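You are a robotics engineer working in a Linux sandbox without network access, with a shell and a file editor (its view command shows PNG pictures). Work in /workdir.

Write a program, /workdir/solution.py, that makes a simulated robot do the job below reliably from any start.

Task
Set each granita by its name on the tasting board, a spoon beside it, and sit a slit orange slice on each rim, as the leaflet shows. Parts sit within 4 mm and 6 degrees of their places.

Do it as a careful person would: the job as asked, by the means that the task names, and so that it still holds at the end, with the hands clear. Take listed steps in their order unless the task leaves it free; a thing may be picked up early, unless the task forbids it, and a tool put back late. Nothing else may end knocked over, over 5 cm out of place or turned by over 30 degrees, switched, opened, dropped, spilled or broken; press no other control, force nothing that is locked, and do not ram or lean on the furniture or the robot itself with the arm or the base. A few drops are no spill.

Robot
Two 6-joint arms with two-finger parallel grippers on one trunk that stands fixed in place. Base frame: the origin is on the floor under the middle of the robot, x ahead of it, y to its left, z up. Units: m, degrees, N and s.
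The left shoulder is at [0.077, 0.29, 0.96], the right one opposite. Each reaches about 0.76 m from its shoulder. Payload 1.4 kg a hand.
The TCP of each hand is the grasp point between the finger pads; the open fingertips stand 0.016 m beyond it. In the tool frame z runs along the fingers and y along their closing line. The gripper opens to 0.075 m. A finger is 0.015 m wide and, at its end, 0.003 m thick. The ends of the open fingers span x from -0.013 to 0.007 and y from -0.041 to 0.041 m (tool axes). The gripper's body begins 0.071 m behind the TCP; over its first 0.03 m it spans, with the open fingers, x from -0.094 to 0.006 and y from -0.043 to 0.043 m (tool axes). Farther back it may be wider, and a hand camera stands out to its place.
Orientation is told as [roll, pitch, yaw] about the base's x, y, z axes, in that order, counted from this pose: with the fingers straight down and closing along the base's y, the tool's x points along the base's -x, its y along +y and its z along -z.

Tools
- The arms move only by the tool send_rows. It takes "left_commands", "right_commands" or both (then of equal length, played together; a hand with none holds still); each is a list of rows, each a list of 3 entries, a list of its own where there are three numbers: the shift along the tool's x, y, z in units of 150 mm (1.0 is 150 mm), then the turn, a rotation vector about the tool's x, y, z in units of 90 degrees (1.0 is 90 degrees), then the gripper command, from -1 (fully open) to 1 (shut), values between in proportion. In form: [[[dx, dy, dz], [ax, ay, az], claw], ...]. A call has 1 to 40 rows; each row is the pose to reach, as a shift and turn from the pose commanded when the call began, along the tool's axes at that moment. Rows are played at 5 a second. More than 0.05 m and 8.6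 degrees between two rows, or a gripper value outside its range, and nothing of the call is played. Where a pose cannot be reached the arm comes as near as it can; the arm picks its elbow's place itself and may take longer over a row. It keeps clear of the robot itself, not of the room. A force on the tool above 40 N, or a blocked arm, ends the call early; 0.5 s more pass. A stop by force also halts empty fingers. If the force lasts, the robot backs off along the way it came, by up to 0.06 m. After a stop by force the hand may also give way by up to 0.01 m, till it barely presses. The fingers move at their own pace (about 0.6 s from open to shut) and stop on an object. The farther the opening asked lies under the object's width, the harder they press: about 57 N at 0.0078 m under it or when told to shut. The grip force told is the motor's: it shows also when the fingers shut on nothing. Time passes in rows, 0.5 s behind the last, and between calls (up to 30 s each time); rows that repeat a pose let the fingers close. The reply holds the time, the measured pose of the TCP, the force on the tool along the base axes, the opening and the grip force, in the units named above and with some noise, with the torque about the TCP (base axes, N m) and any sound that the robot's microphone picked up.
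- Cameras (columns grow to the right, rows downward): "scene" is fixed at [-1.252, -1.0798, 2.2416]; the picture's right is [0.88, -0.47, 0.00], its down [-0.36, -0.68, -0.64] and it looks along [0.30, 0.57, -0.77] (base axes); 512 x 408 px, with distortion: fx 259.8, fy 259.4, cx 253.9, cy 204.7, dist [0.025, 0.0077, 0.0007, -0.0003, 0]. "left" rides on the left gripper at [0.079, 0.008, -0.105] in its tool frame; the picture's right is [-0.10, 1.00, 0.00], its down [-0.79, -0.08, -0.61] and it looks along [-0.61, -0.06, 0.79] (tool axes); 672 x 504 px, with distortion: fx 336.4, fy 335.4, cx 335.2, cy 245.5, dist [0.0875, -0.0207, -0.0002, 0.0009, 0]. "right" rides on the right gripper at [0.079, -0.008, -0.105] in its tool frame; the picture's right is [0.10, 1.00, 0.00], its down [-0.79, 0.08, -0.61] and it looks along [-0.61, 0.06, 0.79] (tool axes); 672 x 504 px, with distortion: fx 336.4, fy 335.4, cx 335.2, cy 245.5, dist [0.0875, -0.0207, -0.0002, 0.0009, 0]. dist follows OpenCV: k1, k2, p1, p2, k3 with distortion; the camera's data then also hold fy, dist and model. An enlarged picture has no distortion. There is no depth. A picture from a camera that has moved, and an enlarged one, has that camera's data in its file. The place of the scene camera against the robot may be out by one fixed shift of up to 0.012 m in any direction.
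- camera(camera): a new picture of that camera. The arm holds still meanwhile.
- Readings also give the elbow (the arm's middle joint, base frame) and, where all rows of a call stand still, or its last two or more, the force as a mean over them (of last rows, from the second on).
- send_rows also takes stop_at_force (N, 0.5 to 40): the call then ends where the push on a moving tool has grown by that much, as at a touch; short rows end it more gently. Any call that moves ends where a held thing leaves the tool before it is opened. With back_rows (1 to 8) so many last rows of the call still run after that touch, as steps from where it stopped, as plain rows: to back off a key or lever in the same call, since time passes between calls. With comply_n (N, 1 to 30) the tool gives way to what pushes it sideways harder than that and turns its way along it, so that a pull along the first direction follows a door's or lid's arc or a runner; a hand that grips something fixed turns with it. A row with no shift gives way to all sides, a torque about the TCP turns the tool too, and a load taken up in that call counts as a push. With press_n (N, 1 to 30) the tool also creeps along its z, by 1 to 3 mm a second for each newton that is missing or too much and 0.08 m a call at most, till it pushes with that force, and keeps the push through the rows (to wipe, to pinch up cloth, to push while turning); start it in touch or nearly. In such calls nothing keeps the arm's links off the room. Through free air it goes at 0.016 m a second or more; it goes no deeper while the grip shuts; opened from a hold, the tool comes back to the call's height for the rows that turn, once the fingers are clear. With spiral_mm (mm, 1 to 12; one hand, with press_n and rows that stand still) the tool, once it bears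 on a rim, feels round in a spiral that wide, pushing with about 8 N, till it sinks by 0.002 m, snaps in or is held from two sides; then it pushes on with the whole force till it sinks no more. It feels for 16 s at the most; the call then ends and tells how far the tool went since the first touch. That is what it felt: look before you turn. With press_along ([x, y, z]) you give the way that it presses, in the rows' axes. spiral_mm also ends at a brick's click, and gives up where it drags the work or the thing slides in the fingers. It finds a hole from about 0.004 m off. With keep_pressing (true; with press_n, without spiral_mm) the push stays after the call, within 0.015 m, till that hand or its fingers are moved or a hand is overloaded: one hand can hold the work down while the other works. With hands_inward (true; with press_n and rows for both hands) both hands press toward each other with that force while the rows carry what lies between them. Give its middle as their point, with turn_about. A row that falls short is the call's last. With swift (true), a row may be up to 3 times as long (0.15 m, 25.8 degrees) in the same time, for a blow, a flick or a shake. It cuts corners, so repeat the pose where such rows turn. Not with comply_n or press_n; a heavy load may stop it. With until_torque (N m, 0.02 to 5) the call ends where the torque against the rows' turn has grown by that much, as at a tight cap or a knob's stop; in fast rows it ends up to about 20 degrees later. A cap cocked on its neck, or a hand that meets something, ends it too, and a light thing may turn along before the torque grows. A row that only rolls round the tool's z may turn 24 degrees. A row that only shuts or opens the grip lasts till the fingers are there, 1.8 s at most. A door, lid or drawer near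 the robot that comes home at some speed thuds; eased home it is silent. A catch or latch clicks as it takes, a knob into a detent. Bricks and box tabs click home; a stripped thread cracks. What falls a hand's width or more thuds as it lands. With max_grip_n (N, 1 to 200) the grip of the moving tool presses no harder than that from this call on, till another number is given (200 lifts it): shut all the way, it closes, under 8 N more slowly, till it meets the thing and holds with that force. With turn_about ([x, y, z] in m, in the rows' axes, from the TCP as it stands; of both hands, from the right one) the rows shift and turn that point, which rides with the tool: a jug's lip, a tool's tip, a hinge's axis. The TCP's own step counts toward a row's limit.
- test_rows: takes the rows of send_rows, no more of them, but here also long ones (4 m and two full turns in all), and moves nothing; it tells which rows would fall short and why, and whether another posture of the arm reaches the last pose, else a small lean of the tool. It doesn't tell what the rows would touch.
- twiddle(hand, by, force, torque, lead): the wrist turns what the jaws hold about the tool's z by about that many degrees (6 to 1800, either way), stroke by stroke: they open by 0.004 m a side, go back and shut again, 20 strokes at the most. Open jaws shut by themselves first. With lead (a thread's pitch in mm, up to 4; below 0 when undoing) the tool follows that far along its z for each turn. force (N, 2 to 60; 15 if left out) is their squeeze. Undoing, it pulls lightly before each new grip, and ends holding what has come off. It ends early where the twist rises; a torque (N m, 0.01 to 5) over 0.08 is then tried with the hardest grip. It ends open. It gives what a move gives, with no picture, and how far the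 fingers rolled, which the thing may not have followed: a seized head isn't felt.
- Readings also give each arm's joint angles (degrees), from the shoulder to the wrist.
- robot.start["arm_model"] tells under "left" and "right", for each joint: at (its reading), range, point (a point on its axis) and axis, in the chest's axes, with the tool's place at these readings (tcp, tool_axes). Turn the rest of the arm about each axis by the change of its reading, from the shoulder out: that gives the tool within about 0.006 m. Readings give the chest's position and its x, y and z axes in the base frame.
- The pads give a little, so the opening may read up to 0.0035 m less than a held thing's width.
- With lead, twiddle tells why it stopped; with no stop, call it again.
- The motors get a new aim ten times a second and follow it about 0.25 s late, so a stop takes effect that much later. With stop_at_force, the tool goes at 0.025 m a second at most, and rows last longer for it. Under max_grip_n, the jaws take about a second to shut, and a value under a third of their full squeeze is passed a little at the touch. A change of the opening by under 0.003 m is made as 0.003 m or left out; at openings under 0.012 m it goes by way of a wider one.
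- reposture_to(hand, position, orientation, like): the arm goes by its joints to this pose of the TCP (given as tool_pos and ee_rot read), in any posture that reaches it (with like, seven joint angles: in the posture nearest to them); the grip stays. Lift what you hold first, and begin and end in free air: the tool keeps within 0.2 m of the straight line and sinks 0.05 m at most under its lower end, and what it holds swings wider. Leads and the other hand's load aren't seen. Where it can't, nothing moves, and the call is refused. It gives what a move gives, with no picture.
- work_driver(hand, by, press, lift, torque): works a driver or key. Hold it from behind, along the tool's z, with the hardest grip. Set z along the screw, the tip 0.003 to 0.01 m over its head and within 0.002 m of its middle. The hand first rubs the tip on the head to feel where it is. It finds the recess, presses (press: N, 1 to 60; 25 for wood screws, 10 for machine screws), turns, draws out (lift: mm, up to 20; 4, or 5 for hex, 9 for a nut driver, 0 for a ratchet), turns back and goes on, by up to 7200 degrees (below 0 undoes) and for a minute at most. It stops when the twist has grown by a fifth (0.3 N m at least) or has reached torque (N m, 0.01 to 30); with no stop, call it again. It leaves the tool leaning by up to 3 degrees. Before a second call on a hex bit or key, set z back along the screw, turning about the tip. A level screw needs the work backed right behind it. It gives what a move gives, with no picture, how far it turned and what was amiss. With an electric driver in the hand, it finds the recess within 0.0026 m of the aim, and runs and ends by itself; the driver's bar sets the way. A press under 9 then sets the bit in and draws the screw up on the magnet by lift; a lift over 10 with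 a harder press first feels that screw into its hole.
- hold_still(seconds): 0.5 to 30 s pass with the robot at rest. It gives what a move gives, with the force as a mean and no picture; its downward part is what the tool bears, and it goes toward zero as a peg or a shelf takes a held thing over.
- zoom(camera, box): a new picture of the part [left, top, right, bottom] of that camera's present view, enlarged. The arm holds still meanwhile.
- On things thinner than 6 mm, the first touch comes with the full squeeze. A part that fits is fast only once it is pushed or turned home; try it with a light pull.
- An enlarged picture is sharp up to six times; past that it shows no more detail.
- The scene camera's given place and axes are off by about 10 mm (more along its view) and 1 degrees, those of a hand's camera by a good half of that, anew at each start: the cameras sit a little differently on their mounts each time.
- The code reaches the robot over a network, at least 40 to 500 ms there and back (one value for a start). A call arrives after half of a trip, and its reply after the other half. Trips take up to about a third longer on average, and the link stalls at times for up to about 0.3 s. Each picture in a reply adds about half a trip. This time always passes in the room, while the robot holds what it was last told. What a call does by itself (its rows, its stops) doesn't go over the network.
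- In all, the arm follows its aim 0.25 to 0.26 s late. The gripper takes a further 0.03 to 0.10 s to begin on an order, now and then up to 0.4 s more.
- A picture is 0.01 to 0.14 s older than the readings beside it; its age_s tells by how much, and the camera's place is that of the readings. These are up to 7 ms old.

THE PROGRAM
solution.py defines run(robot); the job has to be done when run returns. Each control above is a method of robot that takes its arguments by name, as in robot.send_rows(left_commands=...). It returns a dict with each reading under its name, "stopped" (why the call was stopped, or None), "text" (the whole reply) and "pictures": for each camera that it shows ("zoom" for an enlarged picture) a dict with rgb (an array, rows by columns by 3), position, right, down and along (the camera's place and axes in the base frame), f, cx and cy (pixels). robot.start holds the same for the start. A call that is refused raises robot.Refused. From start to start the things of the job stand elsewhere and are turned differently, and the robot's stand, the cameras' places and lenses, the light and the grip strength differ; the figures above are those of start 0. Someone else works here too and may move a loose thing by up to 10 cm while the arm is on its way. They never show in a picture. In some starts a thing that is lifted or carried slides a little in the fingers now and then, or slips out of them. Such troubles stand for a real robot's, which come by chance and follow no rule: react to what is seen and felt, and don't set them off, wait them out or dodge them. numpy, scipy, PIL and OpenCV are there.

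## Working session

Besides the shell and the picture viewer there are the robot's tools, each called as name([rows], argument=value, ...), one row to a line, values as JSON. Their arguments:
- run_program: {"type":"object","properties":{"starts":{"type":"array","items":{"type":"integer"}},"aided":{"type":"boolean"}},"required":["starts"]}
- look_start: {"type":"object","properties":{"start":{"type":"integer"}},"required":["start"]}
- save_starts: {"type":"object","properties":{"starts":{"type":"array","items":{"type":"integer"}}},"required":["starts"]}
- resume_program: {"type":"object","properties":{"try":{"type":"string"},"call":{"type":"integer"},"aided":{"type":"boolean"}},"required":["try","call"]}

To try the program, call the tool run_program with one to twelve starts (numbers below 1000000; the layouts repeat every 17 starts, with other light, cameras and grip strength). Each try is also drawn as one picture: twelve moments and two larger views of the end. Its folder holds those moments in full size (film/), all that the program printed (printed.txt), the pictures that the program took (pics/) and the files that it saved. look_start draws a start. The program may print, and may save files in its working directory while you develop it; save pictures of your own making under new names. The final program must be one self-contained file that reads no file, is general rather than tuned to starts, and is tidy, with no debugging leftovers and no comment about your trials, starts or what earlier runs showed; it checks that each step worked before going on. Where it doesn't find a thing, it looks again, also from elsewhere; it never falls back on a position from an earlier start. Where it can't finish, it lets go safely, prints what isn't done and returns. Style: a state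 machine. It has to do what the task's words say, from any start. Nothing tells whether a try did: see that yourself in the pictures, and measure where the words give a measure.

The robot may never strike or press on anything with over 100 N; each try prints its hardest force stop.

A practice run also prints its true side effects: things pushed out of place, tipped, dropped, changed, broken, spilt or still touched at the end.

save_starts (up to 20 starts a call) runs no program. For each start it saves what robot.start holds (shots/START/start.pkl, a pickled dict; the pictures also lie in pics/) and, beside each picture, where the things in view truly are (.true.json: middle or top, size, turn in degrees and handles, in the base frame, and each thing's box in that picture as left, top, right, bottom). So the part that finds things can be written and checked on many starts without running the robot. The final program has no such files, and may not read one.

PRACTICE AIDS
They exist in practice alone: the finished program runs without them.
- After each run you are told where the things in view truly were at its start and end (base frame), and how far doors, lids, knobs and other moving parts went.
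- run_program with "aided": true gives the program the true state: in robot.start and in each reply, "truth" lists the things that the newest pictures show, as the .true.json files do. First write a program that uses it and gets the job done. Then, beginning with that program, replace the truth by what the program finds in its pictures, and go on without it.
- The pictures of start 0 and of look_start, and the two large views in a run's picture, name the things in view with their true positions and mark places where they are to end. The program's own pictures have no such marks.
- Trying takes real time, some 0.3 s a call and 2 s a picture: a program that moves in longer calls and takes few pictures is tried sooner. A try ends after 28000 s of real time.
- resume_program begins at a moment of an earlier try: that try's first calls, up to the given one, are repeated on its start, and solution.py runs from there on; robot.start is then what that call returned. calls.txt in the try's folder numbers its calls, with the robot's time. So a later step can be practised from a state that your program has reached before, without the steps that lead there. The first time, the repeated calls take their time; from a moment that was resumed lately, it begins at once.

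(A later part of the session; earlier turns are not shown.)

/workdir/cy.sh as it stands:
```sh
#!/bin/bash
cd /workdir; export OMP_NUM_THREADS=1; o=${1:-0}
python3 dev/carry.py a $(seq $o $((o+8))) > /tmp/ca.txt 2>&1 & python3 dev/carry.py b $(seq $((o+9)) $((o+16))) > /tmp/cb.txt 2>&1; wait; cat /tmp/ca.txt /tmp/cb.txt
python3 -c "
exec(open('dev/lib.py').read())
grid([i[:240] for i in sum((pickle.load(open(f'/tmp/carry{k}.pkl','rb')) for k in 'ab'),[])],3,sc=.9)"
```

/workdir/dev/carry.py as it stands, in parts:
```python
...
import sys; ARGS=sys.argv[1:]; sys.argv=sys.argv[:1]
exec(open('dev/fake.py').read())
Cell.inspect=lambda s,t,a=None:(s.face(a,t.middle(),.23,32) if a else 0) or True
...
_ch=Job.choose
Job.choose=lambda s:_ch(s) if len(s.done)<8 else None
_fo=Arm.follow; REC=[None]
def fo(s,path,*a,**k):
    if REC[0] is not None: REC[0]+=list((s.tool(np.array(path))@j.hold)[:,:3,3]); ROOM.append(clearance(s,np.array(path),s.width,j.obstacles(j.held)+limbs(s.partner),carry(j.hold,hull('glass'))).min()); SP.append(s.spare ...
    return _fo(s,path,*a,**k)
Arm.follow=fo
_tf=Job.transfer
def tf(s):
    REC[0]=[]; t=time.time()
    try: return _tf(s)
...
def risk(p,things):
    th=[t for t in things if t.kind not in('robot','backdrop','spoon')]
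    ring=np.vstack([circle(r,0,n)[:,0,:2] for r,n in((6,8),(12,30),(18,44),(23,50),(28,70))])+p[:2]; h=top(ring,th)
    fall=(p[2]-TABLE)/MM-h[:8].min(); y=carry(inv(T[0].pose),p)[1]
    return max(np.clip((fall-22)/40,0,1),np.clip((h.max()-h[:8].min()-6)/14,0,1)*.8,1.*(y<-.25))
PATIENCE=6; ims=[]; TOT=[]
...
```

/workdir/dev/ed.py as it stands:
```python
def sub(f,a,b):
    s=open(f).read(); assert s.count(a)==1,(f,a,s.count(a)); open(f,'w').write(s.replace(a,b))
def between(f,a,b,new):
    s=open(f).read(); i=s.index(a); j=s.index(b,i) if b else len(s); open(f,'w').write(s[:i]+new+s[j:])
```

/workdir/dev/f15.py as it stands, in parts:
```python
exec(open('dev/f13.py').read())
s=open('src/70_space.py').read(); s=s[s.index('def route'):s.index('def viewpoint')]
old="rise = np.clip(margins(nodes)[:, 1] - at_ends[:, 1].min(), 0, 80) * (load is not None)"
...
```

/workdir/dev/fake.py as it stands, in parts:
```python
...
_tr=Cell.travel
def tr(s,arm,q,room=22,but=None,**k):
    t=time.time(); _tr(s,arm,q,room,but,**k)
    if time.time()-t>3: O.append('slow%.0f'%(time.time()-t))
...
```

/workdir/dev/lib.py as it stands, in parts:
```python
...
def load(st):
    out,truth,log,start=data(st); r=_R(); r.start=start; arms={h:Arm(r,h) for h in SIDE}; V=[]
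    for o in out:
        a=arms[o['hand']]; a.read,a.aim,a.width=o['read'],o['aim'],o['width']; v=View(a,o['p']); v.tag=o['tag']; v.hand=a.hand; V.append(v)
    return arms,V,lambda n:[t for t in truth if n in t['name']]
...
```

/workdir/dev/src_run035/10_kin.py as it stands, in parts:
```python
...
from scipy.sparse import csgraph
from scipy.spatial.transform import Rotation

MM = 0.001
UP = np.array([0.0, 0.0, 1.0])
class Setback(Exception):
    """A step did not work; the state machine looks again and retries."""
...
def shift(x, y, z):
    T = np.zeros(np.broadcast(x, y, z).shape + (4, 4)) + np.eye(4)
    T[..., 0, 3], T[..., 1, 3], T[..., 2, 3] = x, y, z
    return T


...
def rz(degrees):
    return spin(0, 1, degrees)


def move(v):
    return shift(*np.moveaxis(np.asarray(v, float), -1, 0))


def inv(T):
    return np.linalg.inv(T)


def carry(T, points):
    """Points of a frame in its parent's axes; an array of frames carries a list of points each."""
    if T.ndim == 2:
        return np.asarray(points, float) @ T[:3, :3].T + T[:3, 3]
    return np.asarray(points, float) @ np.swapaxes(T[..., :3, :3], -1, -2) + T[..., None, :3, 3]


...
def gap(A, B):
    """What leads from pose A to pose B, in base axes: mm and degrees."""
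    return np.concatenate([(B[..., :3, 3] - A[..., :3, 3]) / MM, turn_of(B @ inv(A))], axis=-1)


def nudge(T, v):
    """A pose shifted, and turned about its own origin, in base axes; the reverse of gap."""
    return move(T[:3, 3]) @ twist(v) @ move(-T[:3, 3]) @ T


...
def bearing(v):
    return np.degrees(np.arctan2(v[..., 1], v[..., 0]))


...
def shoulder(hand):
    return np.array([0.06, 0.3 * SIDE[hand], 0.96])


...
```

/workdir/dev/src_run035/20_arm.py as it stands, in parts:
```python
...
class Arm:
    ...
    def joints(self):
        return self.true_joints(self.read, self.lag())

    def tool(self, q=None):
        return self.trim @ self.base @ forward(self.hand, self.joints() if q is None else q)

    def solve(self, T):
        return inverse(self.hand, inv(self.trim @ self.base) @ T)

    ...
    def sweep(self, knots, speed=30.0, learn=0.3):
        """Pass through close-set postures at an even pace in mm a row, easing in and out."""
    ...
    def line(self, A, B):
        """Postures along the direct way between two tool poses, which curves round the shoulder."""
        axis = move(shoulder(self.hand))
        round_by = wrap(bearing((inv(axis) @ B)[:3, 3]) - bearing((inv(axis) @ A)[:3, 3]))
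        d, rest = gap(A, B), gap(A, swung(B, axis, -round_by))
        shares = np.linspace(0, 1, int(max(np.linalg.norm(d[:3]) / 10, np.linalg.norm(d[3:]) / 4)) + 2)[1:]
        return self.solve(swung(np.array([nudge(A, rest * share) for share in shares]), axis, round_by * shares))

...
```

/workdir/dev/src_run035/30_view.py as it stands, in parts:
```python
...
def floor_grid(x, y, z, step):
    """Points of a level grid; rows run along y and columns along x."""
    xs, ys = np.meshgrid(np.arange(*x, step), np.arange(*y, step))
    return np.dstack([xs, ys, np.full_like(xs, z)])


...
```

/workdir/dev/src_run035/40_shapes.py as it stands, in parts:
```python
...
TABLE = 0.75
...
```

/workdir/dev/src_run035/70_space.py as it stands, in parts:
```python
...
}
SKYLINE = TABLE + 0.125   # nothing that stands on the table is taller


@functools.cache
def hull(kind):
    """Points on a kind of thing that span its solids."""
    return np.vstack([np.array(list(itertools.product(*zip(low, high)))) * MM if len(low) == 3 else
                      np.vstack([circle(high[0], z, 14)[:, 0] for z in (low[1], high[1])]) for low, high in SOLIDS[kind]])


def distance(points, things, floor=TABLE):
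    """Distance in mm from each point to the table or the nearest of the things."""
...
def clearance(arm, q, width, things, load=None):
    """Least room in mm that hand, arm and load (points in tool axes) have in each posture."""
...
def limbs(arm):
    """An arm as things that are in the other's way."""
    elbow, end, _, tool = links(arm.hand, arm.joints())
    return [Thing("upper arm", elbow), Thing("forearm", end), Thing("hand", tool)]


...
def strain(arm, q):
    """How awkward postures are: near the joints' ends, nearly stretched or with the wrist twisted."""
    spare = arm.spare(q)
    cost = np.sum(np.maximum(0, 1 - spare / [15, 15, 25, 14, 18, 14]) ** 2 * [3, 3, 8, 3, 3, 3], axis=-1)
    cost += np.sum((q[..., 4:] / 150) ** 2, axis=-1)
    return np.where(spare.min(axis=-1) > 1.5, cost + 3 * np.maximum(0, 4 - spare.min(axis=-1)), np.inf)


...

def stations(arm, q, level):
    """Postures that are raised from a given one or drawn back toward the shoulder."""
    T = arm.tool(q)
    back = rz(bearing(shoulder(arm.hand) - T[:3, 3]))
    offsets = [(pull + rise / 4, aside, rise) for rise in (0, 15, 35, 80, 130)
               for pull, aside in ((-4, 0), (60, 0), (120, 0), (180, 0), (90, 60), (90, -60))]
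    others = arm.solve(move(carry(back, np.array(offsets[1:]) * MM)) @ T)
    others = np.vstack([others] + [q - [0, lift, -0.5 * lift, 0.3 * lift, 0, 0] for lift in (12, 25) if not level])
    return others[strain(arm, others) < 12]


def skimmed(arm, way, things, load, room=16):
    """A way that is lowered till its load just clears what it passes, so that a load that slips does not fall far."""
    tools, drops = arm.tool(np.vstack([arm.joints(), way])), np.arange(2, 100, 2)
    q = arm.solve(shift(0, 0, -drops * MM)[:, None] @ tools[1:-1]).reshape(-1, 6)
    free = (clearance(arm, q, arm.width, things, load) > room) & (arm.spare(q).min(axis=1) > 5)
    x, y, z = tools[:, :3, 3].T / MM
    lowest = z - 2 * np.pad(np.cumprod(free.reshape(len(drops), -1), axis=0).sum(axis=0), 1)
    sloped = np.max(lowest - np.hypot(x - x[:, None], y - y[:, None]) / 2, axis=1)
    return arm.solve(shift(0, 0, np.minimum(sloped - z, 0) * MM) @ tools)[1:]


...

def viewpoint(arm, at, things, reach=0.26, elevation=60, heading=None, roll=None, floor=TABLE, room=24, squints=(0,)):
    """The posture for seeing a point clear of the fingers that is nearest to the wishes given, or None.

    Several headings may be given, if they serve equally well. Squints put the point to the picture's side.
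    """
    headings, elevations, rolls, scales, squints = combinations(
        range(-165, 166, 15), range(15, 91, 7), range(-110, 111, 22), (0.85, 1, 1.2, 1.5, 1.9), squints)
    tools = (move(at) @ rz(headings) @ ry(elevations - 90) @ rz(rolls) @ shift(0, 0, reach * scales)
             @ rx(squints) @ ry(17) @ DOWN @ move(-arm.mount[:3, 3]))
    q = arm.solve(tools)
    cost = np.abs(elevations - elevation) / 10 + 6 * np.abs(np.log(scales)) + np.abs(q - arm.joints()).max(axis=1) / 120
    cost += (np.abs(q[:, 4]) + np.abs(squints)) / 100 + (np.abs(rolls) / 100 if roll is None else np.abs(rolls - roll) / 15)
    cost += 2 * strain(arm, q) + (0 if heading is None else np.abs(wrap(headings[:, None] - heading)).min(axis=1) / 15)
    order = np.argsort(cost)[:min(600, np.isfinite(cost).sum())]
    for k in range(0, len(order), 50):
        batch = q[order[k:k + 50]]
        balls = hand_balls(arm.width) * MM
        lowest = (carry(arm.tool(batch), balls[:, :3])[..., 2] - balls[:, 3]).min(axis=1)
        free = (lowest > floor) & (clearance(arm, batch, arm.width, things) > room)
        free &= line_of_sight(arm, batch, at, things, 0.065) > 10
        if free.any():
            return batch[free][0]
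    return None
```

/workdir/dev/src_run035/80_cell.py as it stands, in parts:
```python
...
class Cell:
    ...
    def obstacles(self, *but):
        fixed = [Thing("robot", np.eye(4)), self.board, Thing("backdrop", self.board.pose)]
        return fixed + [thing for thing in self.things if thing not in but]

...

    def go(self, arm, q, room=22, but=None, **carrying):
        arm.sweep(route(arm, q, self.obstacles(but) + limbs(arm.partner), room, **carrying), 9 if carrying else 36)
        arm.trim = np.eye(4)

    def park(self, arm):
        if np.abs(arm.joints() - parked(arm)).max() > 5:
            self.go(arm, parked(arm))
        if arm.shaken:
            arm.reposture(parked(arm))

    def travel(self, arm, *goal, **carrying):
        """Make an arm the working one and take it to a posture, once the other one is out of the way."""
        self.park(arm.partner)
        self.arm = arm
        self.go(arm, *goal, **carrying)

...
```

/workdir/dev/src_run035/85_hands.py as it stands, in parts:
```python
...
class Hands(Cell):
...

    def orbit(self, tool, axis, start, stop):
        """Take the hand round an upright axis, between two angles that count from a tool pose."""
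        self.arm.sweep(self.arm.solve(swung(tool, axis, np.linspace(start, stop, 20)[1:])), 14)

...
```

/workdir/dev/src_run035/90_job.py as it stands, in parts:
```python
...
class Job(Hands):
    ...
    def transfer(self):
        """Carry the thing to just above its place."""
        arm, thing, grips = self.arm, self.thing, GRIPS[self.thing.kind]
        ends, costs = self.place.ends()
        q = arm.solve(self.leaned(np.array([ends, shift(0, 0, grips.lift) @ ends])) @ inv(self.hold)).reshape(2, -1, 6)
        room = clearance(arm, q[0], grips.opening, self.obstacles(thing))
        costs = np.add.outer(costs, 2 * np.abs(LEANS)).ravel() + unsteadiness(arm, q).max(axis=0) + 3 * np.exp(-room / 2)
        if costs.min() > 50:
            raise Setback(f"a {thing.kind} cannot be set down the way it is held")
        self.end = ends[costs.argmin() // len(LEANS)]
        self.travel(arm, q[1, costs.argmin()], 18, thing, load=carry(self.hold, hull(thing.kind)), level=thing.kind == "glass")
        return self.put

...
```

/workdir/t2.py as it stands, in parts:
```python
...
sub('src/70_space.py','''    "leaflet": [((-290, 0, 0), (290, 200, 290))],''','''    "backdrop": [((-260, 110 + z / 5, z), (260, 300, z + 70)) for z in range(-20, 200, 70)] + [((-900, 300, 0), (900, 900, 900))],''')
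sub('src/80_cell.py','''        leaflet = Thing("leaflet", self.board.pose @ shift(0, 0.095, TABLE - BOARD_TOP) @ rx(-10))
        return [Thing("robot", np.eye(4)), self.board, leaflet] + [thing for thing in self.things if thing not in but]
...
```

View /workdir/m.png

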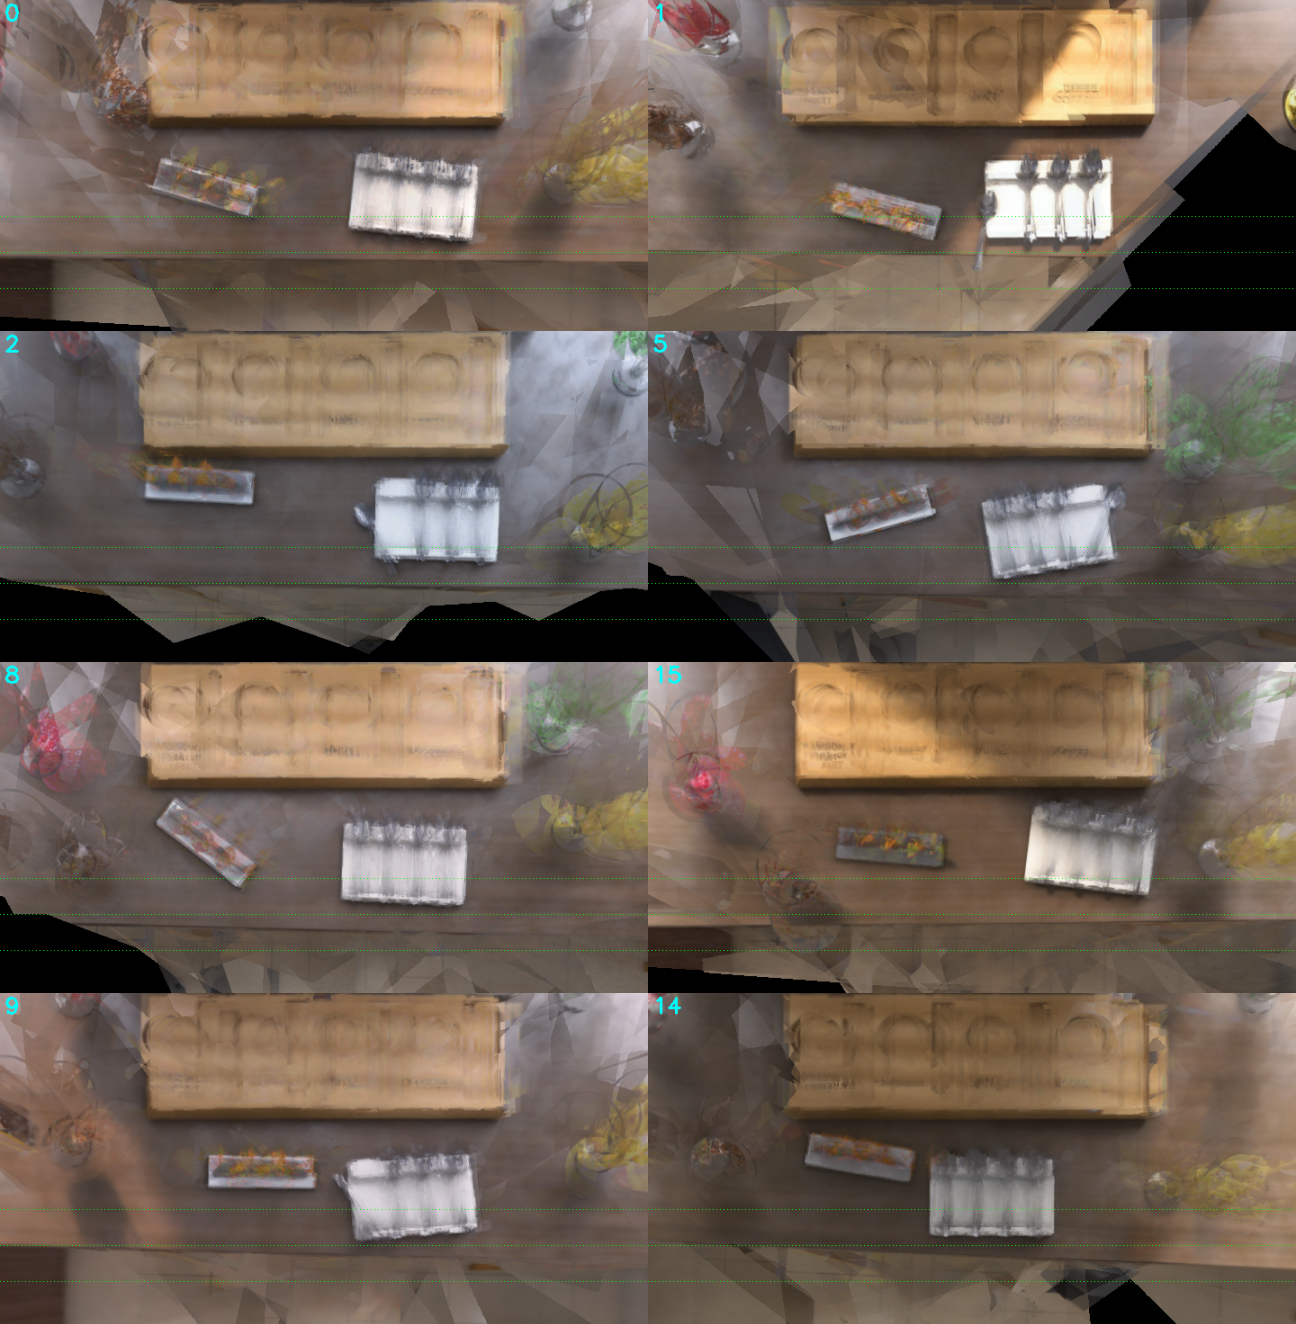

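```bash
cd /workdir && python3 - <<'E'
exec(open('/workdir/dev/ed.py').read())
f='src/70_space.py'
between(f,'def stations(','def skimmed(','''def stations(arm, q):
    """Postures that are raised from a given one or drawn back toward the shoulder."""
    T = arm.tool(q)
    back = rz(bearing(shoulder(arm.hand) - T[:3, 3]))
    offsets = [(pull + rise / 4, aside, rise) for rise in (0, 15, 35, 80, 130)
               for pull, aside in ((-4, 0), (60, 0), (120, 0), (180, 0), (90, 60), (90, -60))]
    others = arm.solve(move(carry(back, np.array(offsets[1:]) * MM)) @ T)
    others = np.vstack([others] + [q - [0, lift, -0.5 * lift, 0.3 * lift, 0, 0] for lift in (12, 25)])
    return others[strain(arm, others) < 12]


def tolls(arm, ends, things, room, load, q):
    """What postures cost for their want of margin, which near the two end postures of a way need only grow."""
    q = np.vstack([ends, q])
    spots = arm.tool(q)[:, :3, 3] / MM
    have = np.c_[arm.spare(q).min(axis=1), spots[:, 2], clearance(arm, q, arm.width, things, load)]
    enough = (have[:2] + cdist(spots, spots[:2])[..., None] * [0, 0.5, 0.15]).min(axis=1) - 1.5
    spare, height, free = np.where(have < enough, have, np.inf)[2:].T
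    return np.select([(spare < 2) | (free < room / 3), free < room / 2, free < room, (height < SKYLINE / MM) & (load is None)],
                     [np.inf, 20000, 5000, 1500])


def ramped(points):
    """The least heights, no lower than those of some points, that lead gently from each to the others."""
    return np.max(points[:, 2] - cdist(points[:, :2], points[:, :2]) / 2, axis=1)


''')
between(f,'def skimmed(','def viewpoint(','''def skimmed(arm, way, things, load):
    """A way that is lowered till its load just clears what it passes, so that a load that slips does not fall far."""
    tools, drops = arm.tool(np.vstack([arm.joints(), way])), np.arange(2, 100, 2)
    q = arm.solve(shift(0, 0, -drops * MM)[:, None] @ tools[1:-1]).reshape(-1, 6)
    free = (clearance(arm, q, arm.width, things, load) > SKIM) & (arm.spare(q).min(axis=1) > 5)
    slack = 2 * MM * np.pad(np.cumprod(free.reshape(len(drops), -1), axis=0).sum(axis=0), 1)
    lowest = ramped(tools[:, :3, 3] - np.outer(slack, UP))
    return arm.solve(shift(0, 0, np.minimum(lowest - tools[:, 2, 3], 0)) @ tools)[1:]


def route(arm, goal, things, room, load=None):
    """Postures that lead to a goal posture with so much room if it can be had.

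    A load is carried low, round things rather than over them. An empty hand keeps over the skyline where it can.
    """
    def leg(a, b):
        return np.linspace(a, b, int(np.linalg.norm((a - b) * levers) / 12) + 2)[1:]

    levers, ends = [10, 9, 6, 4, 3, 2], np.array([arm.joints(), goal])
    toll = functools.partial(tolls, arm, ends, things, room, load)
    nodes = np.vstack([ends] + [stations(arm, q) for q in (*ends, ends.mean(axis=0))])
    heights = arm.tool(nodes)[:, 2, 3] / MM
    rise = np.maximum(heights - heights[:2].max() - 20, 0) * (load is not None)
    lengths = cdist(nodes * levers, nodes * levers) * (1 + np.add.outer(rise, rise) / 50) + 40
    costs, checked = lengths + np.maximum.outer(*[toll(nodes)] * 2), {}
    while True:
        remaining, onward = csgraph.dijkstra(costs.T, indices=1, return_predecessors=True)
        if np.isinf(remaining[0]):
            raise Setback(f"the {arm.hand} arm has no free way")
        way, hop = [], (0, onward[0])
        while hop in checked:
            way, hop = way + [checked[hop]], (hop[1], onward[hop[1]])
        if hop[0] == 1:
            return np.vstack(way) if load is None else skimmed(arm, np.vstack(way), things, load)
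        checked[hop] = leg(*nodes[list(hop)])
        costs[hop] = lengths[hop] + toll(checked[hop]).max()


def level_route(arm, goal, things, hold, board, step=0.01):
    """Postures that take a held glass to a goal posture upright, low and over flat ground as far as there is any."""
    def postures(feet):
        away = cdist(feet[:, :2], stops[:, :2])
        turns = stances[np.round((len(stances) - 1) * away[:, 0] / (away.sum(axis=1) + 1e-9)).astype(int)]
        return arm.solve(move(feet) @ rz(bearing(feet - shoulder(arm.hand))) @ turns @ inv(hold))

    ends = np.array([arm.joints(), goal])
    toll = functools.partial(tolls, arm, ends, things, SKIM, carry(hold, hull("glass")))
    stops = (arm.tool(ends) @ hold)[:, :3, 3]
    first, last = rz(-bearing(stops - shoulder(arm.hand))) @ move(-stops) @ arm.tool(ends) @ hold
    stances = np.array([nudge(first, turn) for turn in np.linspace(0, gap(first, last), 400)])
    x, y, _ = np.sort(carry(inv(board), stops).T)
    grid = floor_grid(x + [-0.08, 0.08], (min(y[0], TABLE_FRONT), y[1] + 0.04), 0, step)
    feet = np.vstack([stops, carry(board, grid.reshape(-1, 3))])
    costs = np.r_[1, 1, np.full(len(feet) - 2, np.inf)]
    for level in (18, 24, 30, 35, 41, 52, 66, 95, 130):
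        spots = feet * [1, 1, 0] + (TABLE + level * MM) * UP
        q = postures(spots)
        fall = 4 * np.cumprod(distance(spots[:, None] - np.outer(range(2, 50, 4), UP) * MM, things) > 0, axis=1).sum(axis=1)
        cost = 1 + np.maximum(0, fall - 26) + level / 100 + strain(arm, q)
        better = (cost < costs) & (distance(spots, things) > SKIM / 2)
        cost[better] += toll(q[better]) / 100
        better &= cost < costs
        feet[better], costs[better] = spots[better], cost[better]
    lengths = cdist(feet[:, :2], feet[:, :2]) + 1e-6
    remaining, onward = csgraph.dijkstra(np.where(lengths < 2.3 * step, lengths * np.maximum.outer(costs, costs), np.inf),
                                         indices=1, return_predecessors=True)
    path = [0]
    while onward[path[-1]] >= 0:
        path.append(onward[path[-1]])
    track = np.vstack([stops[0], ndimage.gaussian_filter1d(feet[path], 1, axis=0, mode="nearest"), stops[1]])
    track[:, 2] = ramped(feet[[0, *path, 1]])
    q = postures(track)
    way = np.vstack([ends[0], arm.line(arm.tool(), arm.tool(q[0])), q, arm.line(arm.tool(q[-1]), arm.tool(goal))])
    if np.isinf(remaining[0] + toll(way).max()) or np.abs(np.diff(way, axis=0)).max() > 25:
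        raise Setback(f"the {arm.hand} arm has no level way for a glass")
    return way[1:]


''')
sub(f,'''SKYLINE = TABLE + 0.125   # nothing that stands on the table is taller
''','''SKYLINE = TABLE + 0.125   # nothing that stands on the table is taller
TABLE_FRONT = -0.23       # a glass that is no farther before the board's middle is over the table
SKIM = 16                 # mm by which a load clears what it passes
''')
sub('src/10_kin.py','from scipy.spatial.transform','from scipy.spatial.distance import cdist\nfrom scipy.spatial.transform')
f='src/80_cell.py'
sub(f,'''    def go(self, arm, q, room=22, but=None, **carrying):
        arm.sweep(route(arm, q, self.obstacles(but) + limbs(arm.partner), room, **carrying), 9 if carrying else 36)
''','''    def go(self, arm, q, room=22):
        arm.sweep(route(arm, q, self.obstacles() + limbs(arm.partner), room), 36)
''')
sub(f,'''    def travel(self, arm, *goal, **carrying):''','''    def travel(self, arm, q):''')
sub(f,'''self.go(arm, *goal, **carrying)''','''self.go(arm, q)''')
sub('src/85_hands.py','''    def orbit(self''','''    def haul(self, q):
        """Take the held thing slowly to a posture, once the other arm is out of the way."""
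        arm, kind = self.arm, self.held.kind
        self.park(arm.partner)
        things = self.obstacles(self.held) + limbs(arm.partner)
        if kind == "glass":
            arm.sweep(level_route(arm, q, things, self.hold, self.board.pose), 9)
        else:
            arm.sweep(route(arm, q, things, SKIM + 2, carry(self.hold, hull(kind))), 9)
        arm.trim = np.eye(4)

    def orbit(self''')
sub('src/90_job.py','''self.travel(arm, q[1, costs.argmin()], 18, thing, load=carry(self.hold, hull(thing.kind)), level=thing.kind == "glass")''','''self.haul(q[1, costs.argmin()])''')
sub('dev/fake.py','''def tr(s,arm,q,room=22,but=None,**k):
    t=time.time(); _tr(s,arm,q,room,but,**k)''','''def tr(s,arm,q):
    t=time.time(); _tr(s,arm,q)''')
E
time ./cy.sh
```

```text
0 gl0r/59 glbl/45 gl1l/54 gl2r/55 gl3r/34 7/95 11/66 10/77 4/50 8/52 room12 spare23 cpu5.7
1 gl0r/34 gl2r/35 gl3l/60 gl1l/65 8/124 5/56 10/105 5/92 room13 spare19 cpu7.5
2 gl0r/64 glbl/39 gl1l/49 gl2r/45 gl3r/34 7/96 2/83 6/130 4/50 6/50 room9 spare22 cpu5.3
3 glbr/35 gl2r/54 gl0l/55 gl3r/59 gl1l/64 1/38 4/41 12/63 10/110 5/66 room11 spare21 cpu5.5
4 gl0r/64 gl2r/45 gl3r/60 gl1l/54 8/93 4/42 12/85 5/64 room14 spare31 cpu6.2
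5 glbl/49 gl1l/60 gl3r/39 gl0r/54 gl2r/40 3/91 4/49 9/55 7/119 5/53 room9 spare24 cpu7.8
6 glbr/35 gl0l/40 gl2r/44 gl3r/60 gl1l/54 1/31 13/64 4/51 9/113 5/79 room10 spare25 cpu5.7
7 glbr/35 gl0l/39 gl2r/60 glbl/34 gl1l/59 gl3r/39 3/31 8/65 4/63 19/99 4/101 7/50 room9 spare19 cpu5.2
8 gl0r/64 gl2r/45 gl3r/55 gl1l/54 7/88 4/37 40/94 27/67 room13 spare28 cpu6.2
total [ 339.7 3128. ]
9 glbr/35 gl2r/59 gl0l/40 glbl/34 gl1l/49 gl3r/39 1/39 4/52 14/67 2/71 5/93 9/54 room10 spare25 cpu5.1
10 glbr/35 gl0l/50 gl2r/60 glbl/35 gl1l/54 gl3r/54 1/42 8/60 4/37 19/93 8/92 9/56 room11 spare27 cpu3.8
11 glbr/35 gl0l/50 gl2r/60 glbl/49 gl1l/64 gl3r/49 1/28 9/68 4/38 16/95 6/111 6/53 room9 spare18 cpu4.4
12 gl0r/64 gl2r/40 gl3r/55 gl1l/50 8/100 4/37 10/83 8/89 room12 spare21 cpu6.4
13 glbr/35 gl0l/40 gl1l/55 gl2r/44 gl3r/60 2/29 10/66 10/118 4/54 6/102 room11 spare30 cpu6.2
14 gl1l/60 gl0r/54 gl2r/65 gl3r/55 7/155 8/110 4/68 9/132 room11 spare15 cpu6.5
15 glbr/35 gl0l/50 gl2r/59 gl3r/60 gl1l/59 2/28 9/60 4/44 7/102 4/61 room12 spare32 cpu4.6
16 glbr/35 gl0l/50 gl2r/45 glbl/49 gl1l/50 gl3r/39 2/33 7/64 4/45 2/94 5/92 8/52 room9 spare30 cpu4.6
total [ 271.7 2967. ]
real	6m2.806s
user	11m13.576s
sys	0m4.243s
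```

View /workdir/m.png

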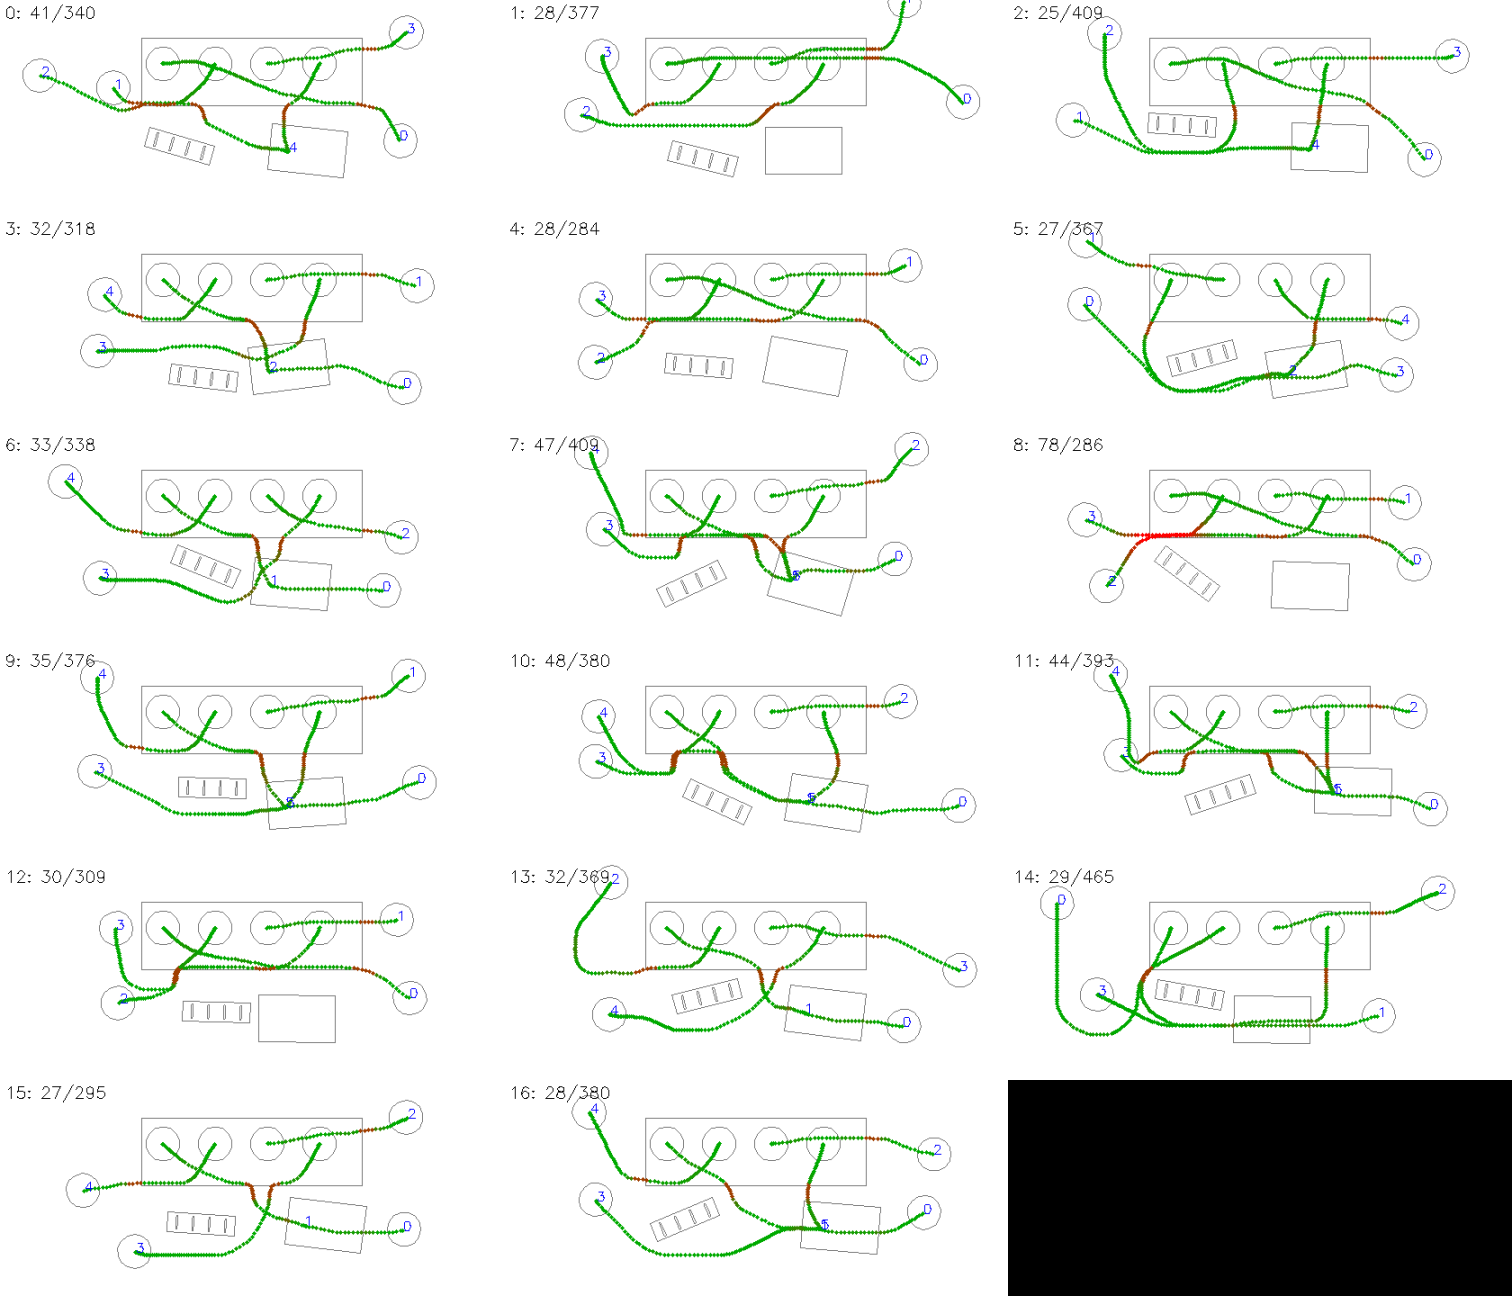

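```bash
cd /workdir && python3 - <<'E'
exec(open('/workdir/dev/ed.py').read())
f='src/70_space.py'
between(f,'def level_route(','def viewpoint(','''def footing(spots, things):
    """The height in mm of the lowest ground close round each of some spots, down to which a glass would fall or topple."""
    heights = np.arange(2, 20, 3)
    columns = spots[:, None] * [1, 1, 0] + np.outer(TABLE + heights * MM, UP)
    ground = np.max(heights * (distance(columns, things, 0) < 0.5), axis=1)
    return np.where(cdist(spots[:, :2], spots[:, :2]) < 0.015, ground, np.inf).min(axis=1)


def cheapest(costs):
    """The nodes on the cheapest way from node 0 to node 1, given what each hop costs."""
    remaining, onward = csgraph.dijkstra(costs.T, indices=1, return_predecessors=True)
    if np.isinf(remaining[0]):
        raise Setback("an arm has no free way")
    path = [0]
    while path[-1] != 1:
        path.append(onward[path[-1]])
    return path


def level_route(arm, goal, things, hold, board, step=0.01):
    """Postures that take a held glass to a goal posture upright, low and over flat ground as far as there is any."""
    def postures(feet):
        away = cdist(feet[:, :2], stops[:, :2])
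        turns = stances[np.round((len(stances) - 1) * away[:, 0] / (away.sum(axis=1) + 1e-9)).astype(int)]
        return arm.solve(move(feet) @ rz(bearing(feet - shoulder(arm.hand))) @ turns @ inv(hold))

    ends = np.array([arm.joints(), goal])
    toll = functools.partial(tolls, arm, ends, things, SKIM, carry(hold, hull("glass")))
    stops = (arm.tool(ends) @ hold)[:, :3, 3]
    first, last = rz(-bearing(stops - shoulder(arm.hand))) @ move(-stops) @ arm.tool(ends) @ hold
    stances = np.array([nudge(first, turn) for turn in np.linspace(0, gap(first, last), 400)])
    x, y, _ = np.sort(carry(inv(board), stops).T)
    grid = floor_grid(x + [-0.08, 0.08], (min(y[0], TABLE_FRONT), y[1] + 0.04), 0, step)
    feet = np.vstack([stops, carry(board, grid.reshape(-1, 3))])
    ground, costs = footing(feet, things), np.r_[1, 1, np.full(len(feet) - 2, np.inf)]
    for level in (18, 24, 30, 35, 41, 52, 66, 95, 130):
        spots = feet * [1, 1, 0] + (TABLE + level * MM) * UP
        q = postures(spots)
        cost = np.interp(level - ground, [26, 36, 130], [1, 11, 40]) + strain(arm, q) / 3
        better = (cost < costs) & (distance(spots, things) > SKIM / 2)
        cost[better] += toll(q[better]) / 100
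        better &= cost < costs
        feet[better], costs[better] = spots[better], cost[better]
    lengths = cdist(feet[:, :2], feet[:, :2]) + 1e-6
    path = cheapest(np.where(lengths < 2.3 * step, lengths * np.maximum.outer(costs, costs), np.inf))
    track = np.vstack([stops[0], ndimage.gaussian_filter1d(feet[path], 1, axis=0, mode="nearest"), stops[1]])
    track[:, 2] = ramped(feet[[0, *path, 1]])
    q = postures(track)
    way = np.vstack([ends[0], arm.line(arm.tool(), arm.tool(q[0])), q, arm.line(arm.tool(q[-1]), arm.tool(goal))])
    if np.isinf(toll(way).max()) or np.abs(np.diff(way, axis=0)).max() > 25:
        raise Setback("an arm has no level way for a glass")
    return way[1:]


''')
s=open(f).read()
i=s.index('def cheapest('); j=s.index('def level_route('); ch=s[i:j]; s=s[:i]+s[j:]; s=s.replace('def ramped(',ch+'def ramped('); open(f,'w').write(s)
between(f,'''        remaining, onward = csgraph.dijkstra(costs.T, indices=1, return_predecessors=True)
        if np.isinf(remaining[0]):
            raise Setback(f"the {arm.hand}''','def footing(','''        path = cheapest(costs)
        hops = list(zip(path, path[1:]))
        hop = next((hop for hop in hops if hop not in checked), None)
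        if hop is None:
            way = np.vstack([checked[hop] for hop in hops])
            return way if load is None else skimmed(arm, way, things, load)
        checked[hop] = leg(*nodes[list(hop)])
        costs[hop] = lengths[hop] + toll(checked[hop]).max()


''')
sub('dev/carry.py','''    fall=(p[2]-TABLE)/MM-h[:8].min(); y=carry(inv(T[0].pose),p)[1]
    return max(np.clip((fall-22)/40,0,1),np.clip((h.max()-h[:8].min()-6)/14,0,1)*.8,1.*(y<-.25))''','''    y=carry(inv(T[0].pose),p)[1]
    return np.mean([max(np.clip(((p[2]-TABLE)/MM-lo-22)/40,0,1),np.clip((h.max()-lo-6)/14,0,1),1.*(y<-.25)) for lo in (h[:8].min(),h[:38].min())])''')
sub('dev/carry.py','''Job.choose=lambda s:_ch(s) if len(s.done)<8 else None''','''Job.choose=lambda s:_ch(s) if len(s.done)<8 else None
_nm=next_move
def next_move(arms,loose,places,berths,things,whim):
    f=f'/tmp/nm_{st}_{len(W)}.pkl'
    if not os.path.exists(f):
        c=_nm(arms,loose,places,berths,things,whim)
        if c is None: return None
        pickle.dump((loose.index(c[0]),(places+berths).index(c[1]),arms.index(c[2])),open(f,'wb'))
    a,b,c=pickle.load(open(f,'rb')); return loose[a],(places+berths)[b],arms[c]''')
E
time ./cy.sh
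```

```text
0 gl0r/59 glbl/45 gl1l/54 gl2r/55 gl3r/34 7/88 11/97 14/82 6/68 10/51 room9 spare23 cpu5.2
1 gl0r/34 gl2r/35 gl3l/60 gl1l/65 9/127 7/56 13/105 8/112 room11 spare19 cpu6.5
2 gl0r/64 glbl/39 gl1l/49 gl2r/45 gl3r/34 7/97 2/83 7/130 7/62 10/50 room9 spare22 cpu4.7
3 glbr/35 gl2r/54 gl0l/55 gl3r/59 gl1l/64 3/38 7/51 10/60 14/117 8/85 room11 spare26 cpu5.1
4 gl0r/64 gl2r/45 gl3r/60 gl1l/54 7/90 7/59 16/87 13/77 room14 spare30 cpu5.8
5 glbl/49 gl1l/60 gl3r/40 gl0r/54 gl2r/40 4/91 5/47 15/76 11/119 13/68 room9 spare24 cpu7.0
6 glbr/35 gl0l/40 gl2r/44 gl3r/60 gl1l/54 1/31 18/75 7/57 13/123 12/95 room10 spare19 cpu5.0
7 glbr/35 gl0l/39 gl2r/60 glbl/34 gl1l/59 gl3r/39 2/40 7/52 6/83 12/67 10/117 10/48 room10 spare23 cpu4.7
8 gl0r/64 gl2r/45 gl3r/55 gl1l/54 8/83 7/44 25/108 14/68 room12 spare28 cpu5.5
total [ 402.07 3364.  ]
9 glbr/35 gl2r/60 gl0l/39 glbl/34 gl1l/49 gl3r/39 2/39 6/71 9/101 2/71 11/112 12/54 room9 spare36 cpu5.1
10 glbr/35 gl0l/50 gl2r/60 glbl/35 gl1l/54 gl3r/54 1/42 10/60 7/50 7/68 10/92 11/52 room9 spare27 cpu3.4
11 glbr/35 gl0l/50 gl2r/60 glbl/49 gl1l/64 gl3r/49 1/28 12/85 7/45 16/99 10/123 9/53 room9 spare18 cpu4.1
12 gl0r/64 gl2r/40 gl3r/55 gl1l/50 7/90 8/55 15/127 10/88 room11 spare21 cpu6.1
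13 glbr/35 gl0l/40 gl1l/55 gl2r/44 gl3r/60 2/29 14/74 16/129 7/60 7/99 room11 spare30 cpu5.4
14 gl1l/60 gl0r/54 gl2r/65 gl3r/55 10/155 9/110 6/86 12/133 room11 spare15 cpu5.7
15 glbr/35 gl0l/50 gl2r/59 gl3r/60 gl1l/59 2/28 13/69 6/62 7/95 11/67 room13 spare32 cpu4.0
16 glbr/35 gl0l/50 gl2r/45 glbl/49 gl1l/50 gl3r/39 2/34 9/84 7/52 2/94 6/148 10/52 room9 spare28 cpu4.0
total [ 341.17 3265.  ]
real	5m38.618s
user	10m30.408s
sys	0m4.342s
```

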